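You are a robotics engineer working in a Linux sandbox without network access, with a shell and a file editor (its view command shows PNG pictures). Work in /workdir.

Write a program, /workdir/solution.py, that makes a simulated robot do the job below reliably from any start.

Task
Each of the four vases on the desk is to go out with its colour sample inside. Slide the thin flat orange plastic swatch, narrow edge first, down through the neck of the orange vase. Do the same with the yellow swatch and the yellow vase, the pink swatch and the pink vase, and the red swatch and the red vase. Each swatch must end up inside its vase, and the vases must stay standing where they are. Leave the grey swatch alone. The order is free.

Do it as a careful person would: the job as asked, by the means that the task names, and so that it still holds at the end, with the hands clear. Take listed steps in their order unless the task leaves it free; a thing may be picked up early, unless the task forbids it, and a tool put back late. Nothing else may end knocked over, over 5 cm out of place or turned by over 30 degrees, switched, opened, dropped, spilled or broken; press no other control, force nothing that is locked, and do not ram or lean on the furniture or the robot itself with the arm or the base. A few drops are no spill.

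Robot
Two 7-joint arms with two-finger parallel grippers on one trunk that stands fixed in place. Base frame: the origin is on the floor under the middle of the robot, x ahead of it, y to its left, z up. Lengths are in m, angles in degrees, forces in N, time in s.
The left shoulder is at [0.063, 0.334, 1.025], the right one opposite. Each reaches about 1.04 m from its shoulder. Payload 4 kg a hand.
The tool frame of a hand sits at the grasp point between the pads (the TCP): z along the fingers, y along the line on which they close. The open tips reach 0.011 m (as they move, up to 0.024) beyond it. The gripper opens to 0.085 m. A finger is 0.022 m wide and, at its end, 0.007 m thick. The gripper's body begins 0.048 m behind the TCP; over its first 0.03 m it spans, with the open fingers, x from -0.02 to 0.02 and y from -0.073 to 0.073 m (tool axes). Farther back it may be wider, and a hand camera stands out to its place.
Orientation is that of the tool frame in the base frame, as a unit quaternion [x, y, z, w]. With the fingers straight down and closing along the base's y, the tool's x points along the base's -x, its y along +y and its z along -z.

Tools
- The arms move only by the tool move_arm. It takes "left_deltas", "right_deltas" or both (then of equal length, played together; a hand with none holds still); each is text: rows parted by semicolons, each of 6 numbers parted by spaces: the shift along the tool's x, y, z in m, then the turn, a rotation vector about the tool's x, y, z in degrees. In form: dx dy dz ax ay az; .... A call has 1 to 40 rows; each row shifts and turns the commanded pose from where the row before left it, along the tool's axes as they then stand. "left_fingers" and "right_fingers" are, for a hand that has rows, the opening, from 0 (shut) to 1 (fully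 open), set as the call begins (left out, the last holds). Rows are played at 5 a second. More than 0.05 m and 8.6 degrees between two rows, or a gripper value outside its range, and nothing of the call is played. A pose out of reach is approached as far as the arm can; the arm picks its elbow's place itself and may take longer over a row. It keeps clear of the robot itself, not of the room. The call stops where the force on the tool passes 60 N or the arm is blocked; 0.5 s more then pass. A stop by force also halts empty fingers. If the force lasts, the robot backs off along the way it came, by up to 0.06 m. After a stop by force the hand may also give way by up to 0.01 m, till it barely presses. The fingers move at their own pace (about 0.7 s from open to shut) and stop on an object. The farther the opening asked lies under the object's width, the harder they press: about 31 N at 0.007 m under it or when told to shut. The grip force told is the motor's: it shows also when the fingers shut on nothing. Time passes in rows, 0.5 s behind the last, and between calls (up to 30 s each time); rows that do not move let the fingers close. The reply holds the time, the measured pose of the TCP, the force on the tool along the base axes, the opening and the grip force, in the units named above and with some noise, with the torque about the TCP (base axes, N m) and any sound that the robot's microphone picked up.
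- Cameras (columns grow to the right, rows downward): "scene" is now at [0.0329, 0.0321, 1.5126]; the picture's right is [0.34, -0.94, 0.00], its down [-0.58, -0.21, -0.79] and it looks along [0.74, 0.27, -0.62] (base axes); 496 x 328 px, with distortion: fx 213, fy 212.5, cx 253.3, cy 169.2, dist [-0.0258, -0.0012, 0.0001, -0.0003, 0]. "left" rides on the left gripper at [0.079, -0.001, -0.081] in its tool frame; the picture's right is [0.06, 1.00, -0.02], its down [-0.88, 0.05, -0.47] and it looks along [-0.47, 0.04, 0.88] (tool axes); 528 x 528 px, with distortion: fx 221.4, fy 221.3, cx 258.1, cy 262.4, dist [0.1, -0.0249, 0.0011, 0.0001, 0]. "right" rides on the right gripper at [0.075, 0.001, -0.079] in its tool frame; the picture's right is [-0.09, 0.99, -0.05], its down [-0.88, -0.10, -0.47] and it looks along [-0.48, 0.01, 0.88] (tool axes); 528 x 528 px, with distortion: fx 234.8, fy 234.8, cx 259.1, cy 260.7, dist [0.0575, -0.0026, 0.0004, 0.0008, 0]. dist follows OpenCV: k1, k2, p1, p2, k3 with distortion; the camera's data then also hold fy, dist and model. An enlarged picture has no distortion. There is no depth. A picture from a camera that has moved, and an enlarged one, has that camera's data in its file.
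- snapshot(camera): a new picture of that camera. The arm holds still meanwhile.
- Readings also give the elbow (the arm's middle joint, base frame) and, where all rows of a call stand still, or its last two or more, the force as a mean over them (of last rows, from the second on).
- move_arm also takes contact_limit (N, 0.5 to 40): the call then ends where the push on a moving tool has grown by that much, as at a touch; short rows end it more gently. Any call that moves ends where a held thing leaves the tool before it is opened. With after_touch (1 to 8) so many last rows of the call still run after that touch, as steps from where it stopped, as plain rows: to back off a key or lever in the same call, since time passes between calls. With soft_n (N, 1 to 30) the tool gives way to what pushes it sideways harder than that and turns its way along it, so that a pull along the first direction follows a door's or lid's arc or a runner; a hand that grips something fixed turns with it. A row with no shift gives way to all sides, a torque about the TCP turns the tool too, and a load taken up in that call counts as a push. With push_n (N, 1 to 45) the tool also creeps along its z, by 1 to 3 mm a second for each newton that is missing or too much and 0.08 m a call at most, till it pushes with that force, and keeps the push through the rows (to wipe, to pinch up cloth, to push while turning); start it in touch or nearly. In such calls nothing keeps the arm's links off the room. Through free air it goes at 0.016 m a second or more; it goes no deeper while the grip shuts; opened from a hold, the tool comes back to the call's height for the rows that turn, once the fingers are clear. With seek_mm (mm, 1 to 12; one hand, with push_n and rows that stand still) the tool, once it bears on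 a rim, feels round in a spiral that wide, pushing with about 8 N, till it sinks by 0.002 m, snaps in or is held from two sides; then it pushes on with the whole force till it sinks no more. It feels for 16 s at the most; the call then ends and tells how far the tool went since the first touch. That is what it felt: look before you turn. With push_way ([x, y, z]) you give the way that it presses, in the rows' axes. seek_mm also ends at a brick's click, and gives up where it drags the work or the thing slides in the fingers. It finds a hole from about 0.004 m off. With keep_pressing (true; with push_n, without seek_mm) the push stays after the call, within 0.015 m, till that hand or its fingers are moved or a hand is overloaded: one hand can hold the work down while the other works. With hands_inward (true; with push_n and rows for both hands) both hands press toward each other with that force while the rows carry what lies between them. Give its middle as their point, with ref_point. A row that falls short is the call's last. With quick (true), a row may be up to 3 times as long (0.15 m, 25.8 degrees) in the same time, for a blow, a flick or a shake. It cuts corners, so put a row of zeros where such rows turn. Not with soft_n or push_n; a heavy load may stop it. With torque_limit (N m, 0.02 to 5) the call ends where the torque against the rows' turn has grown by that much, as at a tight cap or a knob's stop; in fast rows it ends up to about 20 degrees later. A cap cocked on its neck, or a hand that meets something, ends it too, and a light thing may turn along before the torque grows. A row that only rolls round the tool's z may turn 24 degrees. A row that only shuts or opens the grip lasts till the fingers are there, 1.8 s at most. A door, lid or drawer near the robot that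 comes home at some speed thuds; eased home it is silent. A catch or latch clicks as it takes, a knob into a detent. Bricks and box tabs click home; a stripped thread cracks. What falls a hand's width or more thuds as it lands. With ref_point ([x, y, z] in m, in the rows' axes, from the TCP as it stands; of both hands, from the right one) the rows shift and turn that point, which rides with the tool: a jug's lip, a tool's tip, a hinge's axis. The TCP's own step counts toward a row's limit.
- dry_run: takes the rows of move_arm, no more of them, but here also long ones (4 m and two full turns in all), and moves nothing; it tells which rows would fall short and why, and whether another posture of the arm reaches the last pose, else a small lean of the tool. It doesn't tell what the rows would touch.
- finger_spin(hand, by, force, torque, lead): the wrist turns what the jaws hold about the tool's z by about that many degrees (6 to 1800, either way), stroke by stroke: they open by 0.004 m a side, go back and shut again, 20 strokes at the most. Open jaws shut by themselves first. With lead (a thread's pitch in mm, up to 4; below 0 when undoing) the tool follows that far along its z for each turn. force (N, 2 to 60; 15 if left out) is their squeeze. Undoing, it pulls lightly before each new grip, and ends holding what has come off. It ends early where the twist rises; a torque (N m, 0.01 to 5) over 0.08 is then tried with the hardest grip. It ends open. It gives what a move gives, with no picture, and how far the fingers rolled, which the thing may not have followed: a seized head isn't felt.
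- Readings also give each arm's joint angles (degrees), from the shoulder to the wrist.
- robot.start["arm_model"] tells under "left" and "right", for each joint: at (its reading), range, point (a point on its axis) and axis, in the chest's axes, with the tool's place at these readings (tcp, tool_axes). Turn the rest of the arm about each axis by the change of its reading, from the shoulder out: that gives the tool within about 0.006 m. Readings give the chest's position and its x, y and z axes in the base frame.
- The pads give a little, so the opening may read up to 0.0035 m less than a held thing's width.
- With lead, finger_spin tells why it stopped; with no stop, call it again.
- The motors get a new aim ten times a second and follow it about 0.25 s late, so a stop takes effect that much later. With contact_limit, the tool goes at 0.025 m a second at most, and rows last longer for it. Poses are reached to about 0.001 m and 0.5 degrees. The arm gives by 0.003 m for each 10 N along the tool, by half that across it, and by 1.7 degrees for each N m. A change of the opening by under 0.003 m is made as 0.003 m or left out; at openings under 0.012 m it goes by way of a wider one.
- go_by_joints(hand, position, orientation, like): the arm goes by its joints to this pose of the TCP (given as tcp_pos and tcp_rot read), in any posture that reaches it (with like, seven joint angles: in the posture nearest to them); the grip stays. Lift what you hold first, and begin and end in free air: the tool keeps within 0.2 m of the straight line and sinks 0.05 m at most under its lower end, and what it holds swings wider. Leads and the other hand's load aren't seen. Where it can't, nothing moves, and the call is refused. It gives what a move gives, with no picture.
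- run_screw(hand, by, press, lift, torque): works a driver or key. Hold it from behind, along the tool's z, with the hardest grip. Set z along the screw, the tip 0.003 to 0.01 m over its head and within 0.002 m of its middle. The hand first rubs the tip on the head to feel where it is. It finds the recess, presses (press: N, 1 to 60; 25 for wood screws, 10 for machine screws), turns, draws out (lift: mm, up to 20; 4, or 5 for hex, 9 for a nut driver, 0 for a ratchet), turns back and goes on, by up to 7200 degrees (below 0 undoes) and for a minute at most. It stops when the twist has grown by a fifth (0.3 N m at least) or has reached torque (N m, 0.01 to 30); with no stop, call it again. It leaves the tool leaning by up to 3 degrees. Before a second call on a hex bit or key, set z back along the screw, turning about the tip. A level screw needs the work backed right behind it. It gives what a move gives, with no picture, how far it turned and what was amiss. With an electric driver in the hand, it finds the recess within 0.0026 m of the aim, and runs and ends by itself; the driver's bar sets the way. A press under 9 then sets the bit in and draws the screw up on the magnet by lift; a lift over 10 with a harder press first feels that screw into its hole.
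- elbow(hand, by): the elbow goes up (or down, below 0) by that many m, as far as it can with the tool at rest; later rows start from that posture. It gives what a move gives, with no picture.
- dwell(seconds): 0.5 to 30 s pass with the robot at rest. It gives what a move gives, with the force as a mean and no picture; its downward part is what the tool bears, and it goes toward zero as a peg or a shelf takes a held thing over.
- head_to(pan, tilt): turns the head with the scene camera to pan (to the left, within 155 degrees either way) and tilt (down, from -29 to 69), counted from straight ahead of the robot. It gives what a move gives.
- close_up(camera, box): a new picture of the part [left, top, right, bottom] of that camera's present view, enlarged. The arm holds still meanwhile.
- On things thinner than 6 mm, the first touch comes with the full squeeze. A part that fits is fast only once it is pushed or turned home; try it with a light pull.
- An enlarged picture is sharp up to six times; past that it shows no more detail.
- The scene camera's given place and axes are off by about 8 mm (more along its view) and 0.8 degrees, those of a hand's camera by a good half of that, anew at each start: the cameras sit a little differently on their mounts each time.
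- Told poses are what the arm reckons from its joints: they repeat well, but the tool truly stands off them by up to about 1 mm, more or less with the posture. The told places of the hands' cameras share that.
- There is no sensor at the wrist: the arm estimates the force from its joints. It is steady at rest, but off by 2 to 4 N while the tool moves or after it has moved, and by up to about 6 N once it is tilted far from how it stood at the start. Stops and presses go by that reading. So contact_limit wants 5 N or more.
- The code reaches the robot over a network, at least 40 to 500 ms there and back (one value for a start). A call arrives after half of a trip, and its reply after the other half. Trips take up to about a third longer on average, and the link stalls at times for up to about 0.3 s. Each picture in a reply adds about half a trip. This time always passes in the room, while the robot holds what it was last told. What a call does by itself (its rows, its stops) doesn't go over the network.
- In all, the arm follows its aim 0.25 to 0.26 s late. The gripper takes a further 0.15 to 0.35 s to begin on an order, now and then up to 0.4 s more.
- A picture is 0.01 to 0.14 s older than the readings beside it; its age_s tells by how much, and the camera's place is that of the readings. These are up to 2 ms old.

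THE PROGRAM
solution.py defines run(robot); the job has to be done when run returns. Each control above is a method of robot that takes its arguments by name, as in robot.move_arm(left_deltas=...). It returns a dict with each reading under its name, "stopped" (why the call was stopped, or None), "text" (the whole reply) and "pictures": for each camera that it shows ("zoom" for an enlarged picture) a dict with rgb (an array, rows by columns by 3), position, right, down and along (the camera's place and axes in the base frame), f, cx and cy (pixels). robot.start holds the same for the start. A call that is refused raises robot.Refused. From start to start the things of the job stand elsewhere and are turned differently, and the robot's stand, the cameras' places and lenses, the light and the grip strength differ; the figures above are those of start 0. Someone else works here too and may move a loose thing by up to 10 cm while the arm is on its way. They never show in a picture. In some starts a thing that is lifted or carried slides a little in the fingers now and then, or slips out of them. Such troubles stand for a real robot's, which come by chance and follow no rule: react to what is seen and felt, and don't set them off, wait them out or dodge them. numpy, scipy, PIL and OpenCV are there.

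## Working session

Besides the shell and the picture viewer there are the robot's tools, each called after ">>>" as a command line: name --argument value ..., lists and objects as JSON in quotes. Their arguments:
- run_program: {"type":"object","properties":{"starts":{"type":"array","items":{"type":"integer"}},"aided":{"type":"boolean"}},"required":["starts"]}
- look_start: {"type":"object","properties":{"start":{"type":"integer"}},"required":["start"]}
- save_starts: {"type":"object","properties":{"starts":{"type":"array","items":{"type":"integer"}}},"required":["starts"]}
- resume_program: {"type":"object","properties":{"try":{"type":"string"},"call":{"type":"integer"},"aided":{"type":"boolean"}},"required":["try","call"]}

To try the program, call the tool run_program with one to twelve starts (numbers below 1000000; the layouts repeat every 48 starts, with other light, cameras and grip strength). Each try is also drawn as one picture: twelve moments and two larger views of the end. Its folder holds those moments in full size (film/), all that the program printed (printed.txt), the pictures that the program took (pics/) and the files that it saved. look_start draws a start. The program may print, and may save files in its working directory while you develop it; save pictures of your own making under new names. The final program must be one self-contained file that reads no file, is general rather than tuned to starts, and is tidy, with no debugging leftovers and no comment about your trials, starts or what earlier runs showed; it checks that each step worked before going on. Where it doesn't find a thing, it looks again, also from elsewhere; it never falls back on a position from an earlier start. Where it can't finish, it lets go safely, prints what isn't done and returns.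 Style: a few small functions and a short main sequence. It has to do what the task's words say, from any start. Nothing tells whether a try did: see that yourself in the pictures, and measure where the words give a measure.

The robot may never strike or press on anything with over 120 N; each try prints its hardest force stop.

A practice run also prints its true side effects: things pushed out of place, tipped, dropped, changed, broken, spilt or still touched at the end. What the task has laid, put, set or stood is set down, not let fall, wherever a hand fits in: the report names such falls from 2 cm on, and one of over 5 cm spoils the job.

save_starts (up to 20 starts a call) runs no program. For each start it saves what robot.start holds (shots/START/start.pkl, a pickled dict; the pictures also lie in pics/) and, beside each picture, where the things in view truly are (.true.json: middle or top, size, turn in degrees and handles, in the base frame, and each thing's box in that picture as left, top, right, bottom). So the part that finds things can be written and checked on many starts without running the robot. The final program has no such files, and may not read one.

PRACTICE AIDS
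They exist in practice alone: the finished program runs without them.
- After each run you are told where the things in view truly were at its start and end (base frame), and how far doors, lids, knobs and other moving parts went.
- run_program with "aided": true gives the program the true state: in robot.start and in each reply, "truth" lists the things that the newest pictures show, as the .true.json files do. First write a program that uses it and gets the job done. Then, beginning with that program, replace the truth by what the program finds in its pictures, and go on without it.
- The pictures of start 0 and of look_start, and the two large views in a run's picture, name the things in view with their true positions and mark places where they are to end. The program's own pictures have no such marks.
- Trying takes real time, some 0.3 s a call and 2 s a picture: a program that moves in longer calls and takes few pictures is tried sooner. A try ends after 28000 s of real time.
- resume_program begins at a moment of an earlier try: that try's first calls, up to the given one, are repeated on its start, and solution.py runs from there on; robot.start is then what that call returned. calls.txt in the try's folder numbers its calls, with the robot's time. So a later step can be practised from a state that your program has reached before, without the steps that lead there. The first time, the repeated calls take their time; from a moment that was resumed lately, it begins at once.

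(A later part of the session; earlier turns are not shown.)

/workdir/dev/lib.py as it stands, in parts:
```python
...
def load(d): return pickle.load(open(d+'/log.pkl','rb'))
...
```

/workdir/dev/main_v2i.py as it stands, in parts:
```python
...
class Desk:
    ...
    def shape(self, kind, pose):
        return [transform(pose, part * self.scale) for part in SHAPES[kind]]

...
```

View /tmp/va.png

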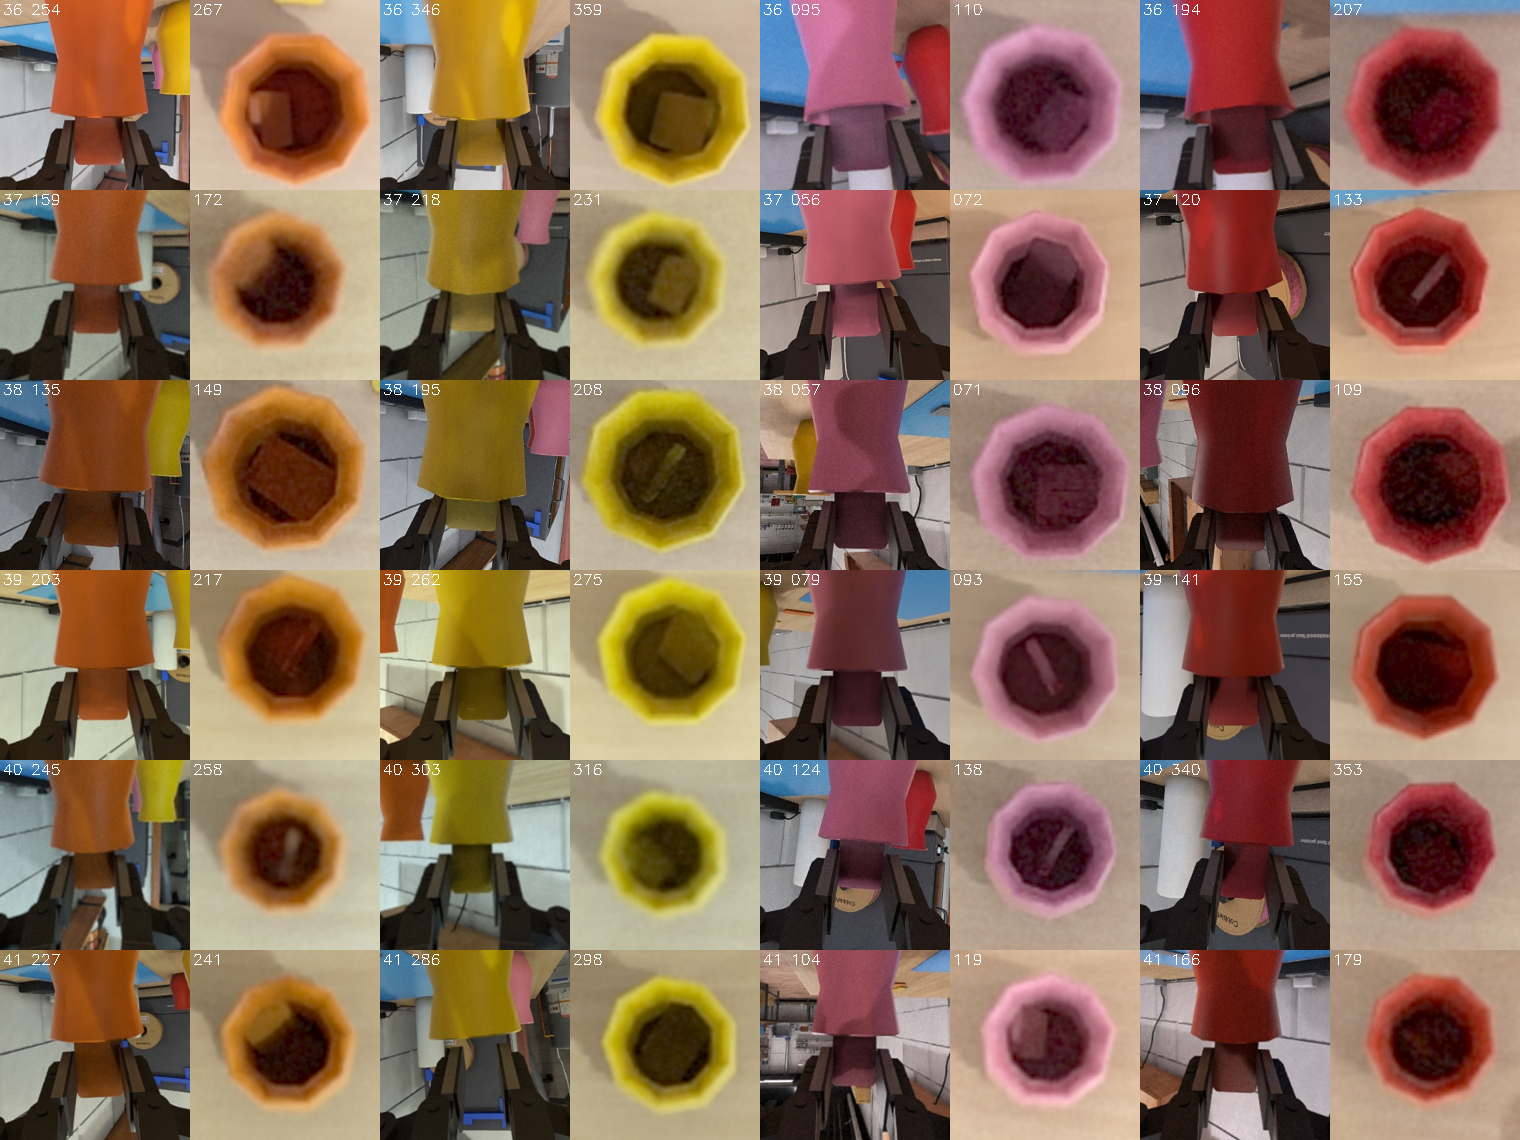

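View /tmp/vb.png

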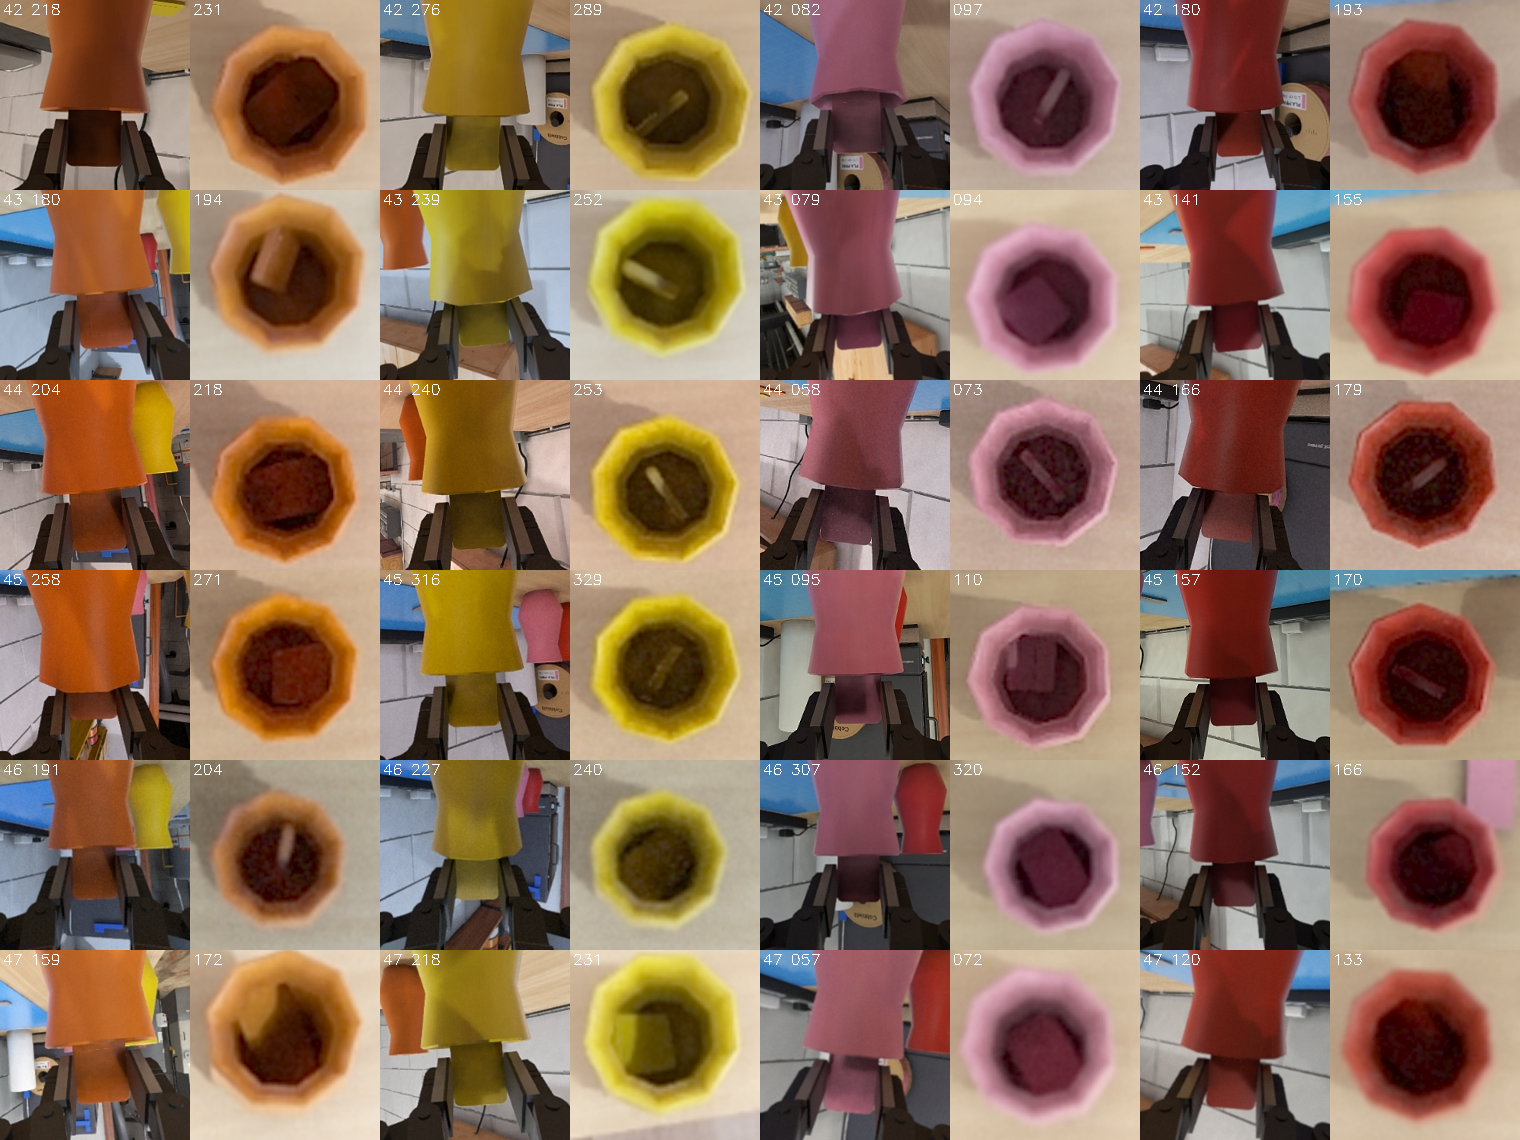

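```bash
cd /workdir && ls runs/020_start41/pics | grep png | tail -14; tail -22 runs/020_start41/calls.txt; python - <<'EOF'
import cv2,glob,numpy as np
fs=sorted(glob.glob('runs/020_start41/pics/*_right.png'))[-6:]
ims=[cv2.imread(f) for f in fs]
for im,f in zip(ims,fs): cv2.putText(im,f.split('/')[-1],(4,18),0,0.6,(255,255,255),2)
top=ims[-1]
hsv=cv2.cvtColor(top,cv2.COLOR_BGR2HSV); m=(hsv[...,0]>20)&(hsv[...,0]<35)&(hsv[...,1]>180)
y,x=np.median(np.argwhere(m),0).astype(int)
z=cv2.resize(top[y-30:y+30,x-30:x+30],top.shape[1::-1],interpolation=cv2.INTER_CUBIC)
z=(255*np.clip(z/110.,0,1)**0.8).astype(np.uint8)
t=[ims[0],ims[1],ims[2],ims[3],ims[5],z]
cv2.imwrite('/tmp/y41.png',np.vstack([np.hstack(t[:3]),np.hstack(t[3:])]))
# end views
T=[]
for s in range(36,48):
    im=cv2.imread(sorted(glob.glob(f'runs/020_start{s}/film/*.png'))[-1])
    im=cv2.resize(im,(500,330)); cv2.putText(im,str(s),(4,20),0,0.7,(0,255,255),2); T.append(im)
cv2.imwrite('/tmp/ends.png',np.vstack([np.hstack(T[i:i+3]) for i in range(0,12,3)]))
EOF
```

```text
263_right.png
265_zoom.png
266_right.png
270_zoom.png
271_right.png
280_zoom.png
281_right.png
285_zoom.png
286_right.png
290_zoom.png
291_right.png
293_right.png
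295_right.png
298_right.png
241 448.8 s move_arm
242 450.6 s move_arm
243 456.3 s move_arm
244 456.4 s close_up
245 456.9 s snapshot
246 459.0 s move_arm
247 461.9 s move_arm
248 462.1 s close_up
249 462.7 s snapshot
250 464.9 s move_arm
251 466.0 s move_arm
252 467.9 s move_arm
253 468.1 s close_up
254 468.5 s snapshot
255 474.8 s move_arm
256 475.0 s snapshot
257 481.1 s move_arm
258 481.2 s snapshot
259 485.0 s move_arm
260 485.2 s snapshot
261 489.0 s move_arm
262 491.8 s go_by_joints
```

View /tmp/y41.png

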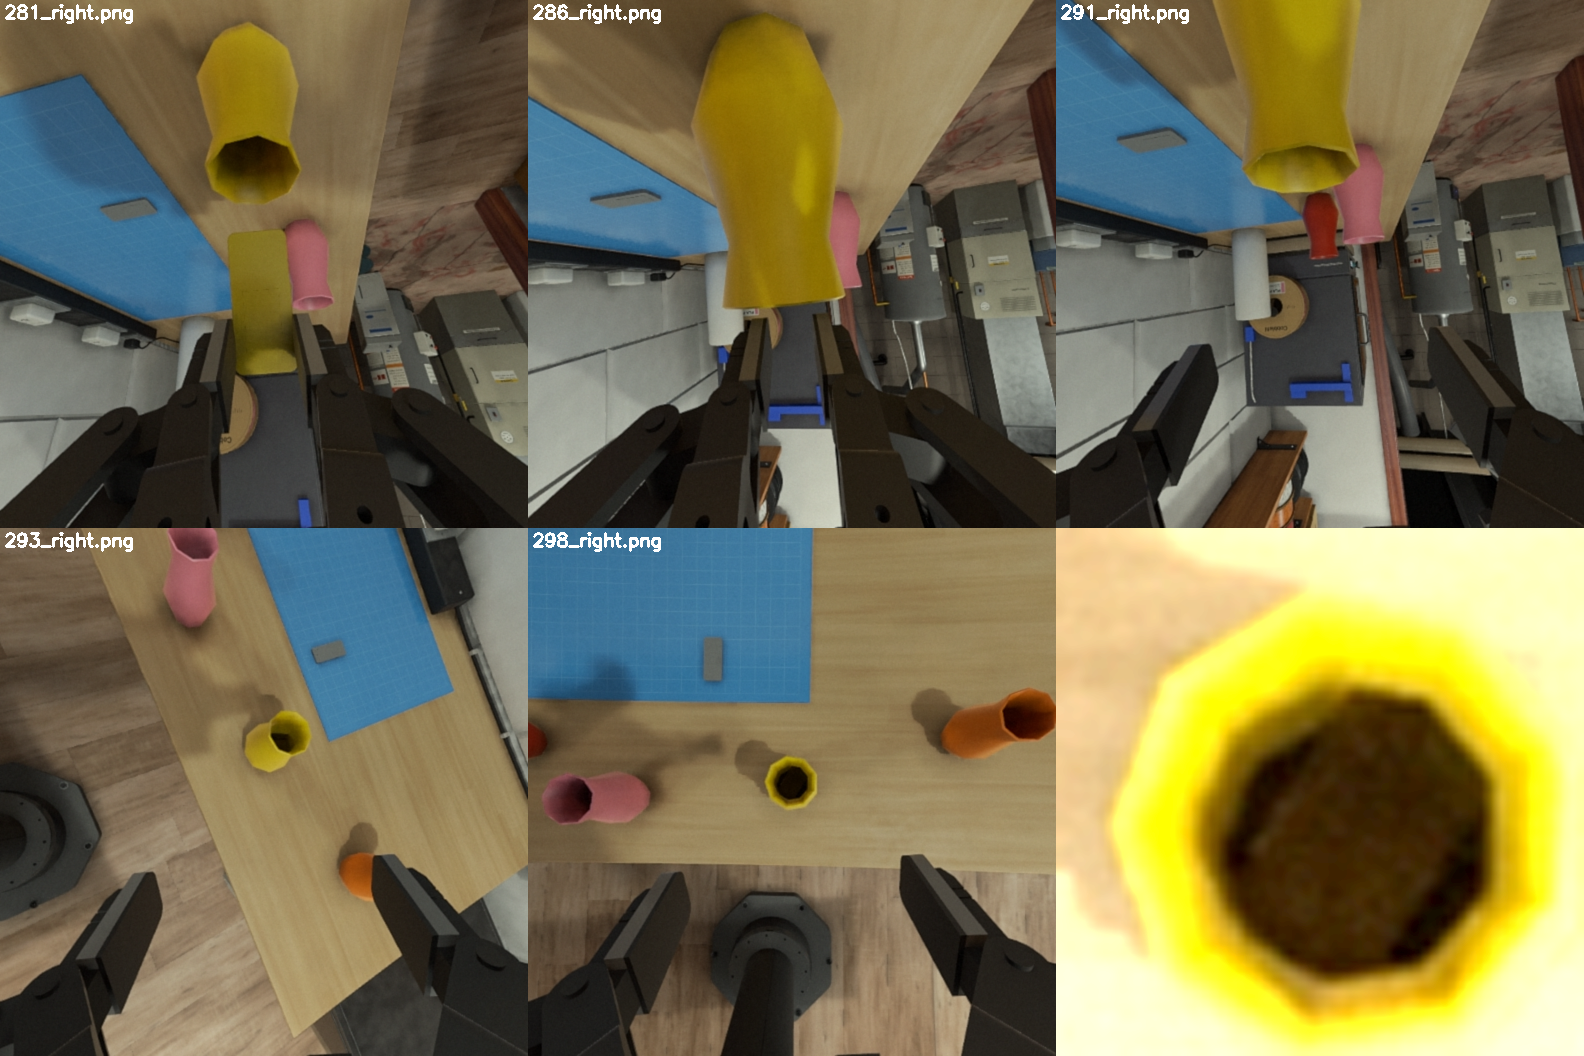

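View /tmp/ends.png

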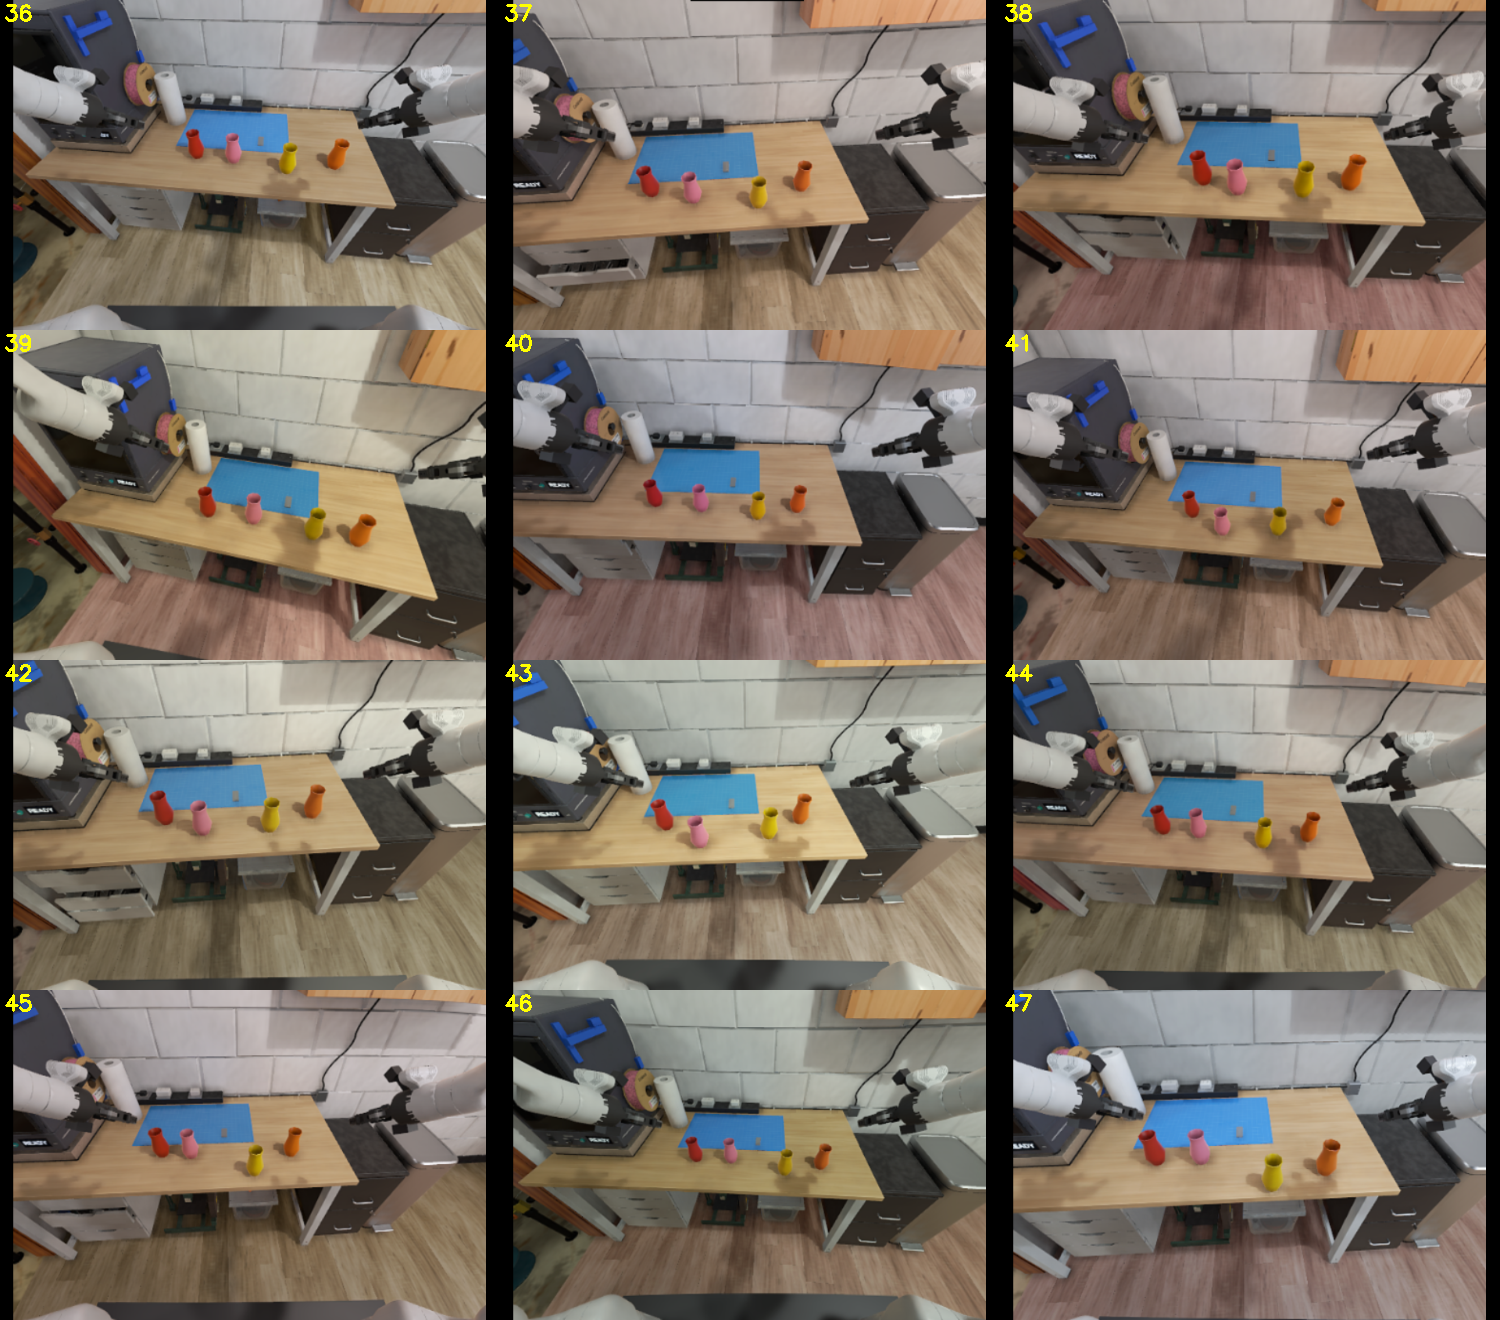

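```bash
cd /workdir && cmp solution.py runs/020_start47/solution.py && echo "solution.py is the tested file"; cat runs/020_start*/printed.txt | sed 's/^[a-z]*: //' | sort | uniq -c; grep -l "slipped" runs/020_start*/printed.txt; python - <<'EOF'
import cv2,glob,json,numpy as np
rows=[]
for s in range(36,48):
    fs=sorted(glob.glob(f'runs/020_start{s}/pics/*_zoom.png'))
    a=cv2.imread(fs[0])
    hsv=cv2.cvtColor(a,cv2.COLOR_BGR2HSV)
    m=((hsv[...,0]>92)&(hsv[...,0]<115)&(hsv[...,1]>80)&(hsv[...,2]>110)).astype(np.uint8)
    n,l,st,c=cv2.connectedComponentsWithStats(m); x,y,w,h,_=st[1+np.argmax(st[1:,4])]
    x0,y0=x+w-int(0.42*w),y+h-int(0.5*h); box=np.s_[y0:y+h+4,x0:x+w+4]
    k=min(range(len(fs)-3,len(fs)),key=lambda k:np.abs(cv2.imread(fs[k])[box].astype(int)-a[box]).mean())
    b=cv2.imread(fs[k])
    t=[cv2.resize(i[box],(240,130),interpolation=cv2.INTER_CUBIC) for i in (a,b)]
    cv2.putText(t[0],f'{s} first',(2,14),0,0.5,(0,0,0),1); cv2.putText(t[1],'late',(2,14),0,0.5,(0,0,0),1)
    rows.append(np.hstack(t+[np.zeros((130,8,3),np.uint8)]))
cv2.imwrite('/tmp/grey.png',np.vstack([np.hstack(rows[i:i+3]) for i in range(0,12,3)]))
EOF
```

```text
solution.py is the tested file
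     12 All four swatches are in their vases.
      2 the arm fell short (out of reach)
      2 the fingers missed the swatch
      1 the swatch could not be slid all the way
     10 the swatch slipped out
      4 things have moved
runs/020_start40/printed.txt
runs/020_start41/printed.txt
runs/020_start43/printed.txt
runs/020_start44/printed.txt
runs/020_start45/printed.txt
runs/020_start46/printed.txt
```

View /tmp/grey.png

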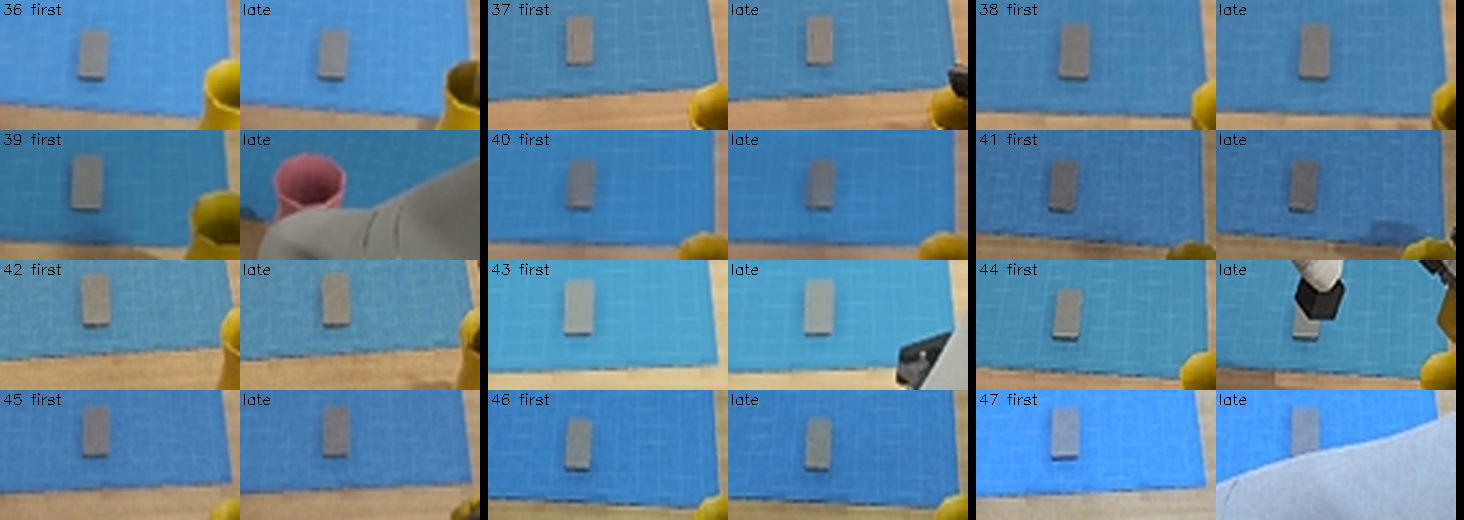

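```bash
cd /workdir && grep head_to runs/020_start39/calls.txt; python - <<'EOF'
import cv2,glob,json,numpy as np
fs=sorted(glob.glob('runs/020_start39/pics/*_zoom.png'))
for f in (fs[0],fs[1],fs[-1]): print(f,json.load(open(f[:-3]+'json'))['along'])
ff=sorted(glob.glob('runs/020_start39/film/*.png')); print(ff[1],ff[2],ff[-1])
ims=[cv2.imread(f) for f in (ff[1],ff[2],ff[-1])]
h,w=ims[0].shape[:2]
cv2.imwrite('/tmp/g39.png',np.hstack([cv2.resize(i[int(.35*h):int(.7*h),int(.35*w):int(.8*w)],(480,250),interpolation=cv2.INTER_CUBIC) for i in ims]))
EOF
```

```text
3 11.9 s head_to
9 16.5 s head_to
runs/020_start39/pics/008_zoom.png [0.7069, -0.0005, -0.7074]
runs/020_start39/pics/015_zoom.png [0.6962, 0.1225, -0.7074]
runs/020_start39/pics/267_zoom.png [0.6962, 0.1225, -0.7074]
runs/020_start39/film/01_17s.png runs/020_start39/film/02_49s.png runs/020_start39/film/11_461s.png
```

View /tmp/g39.png

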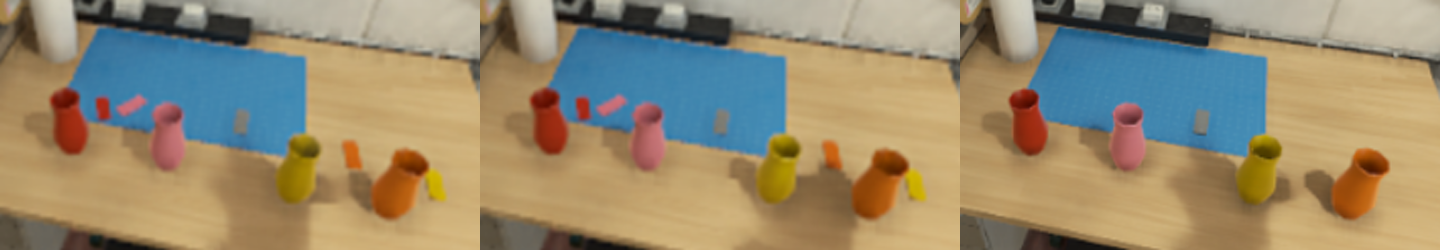

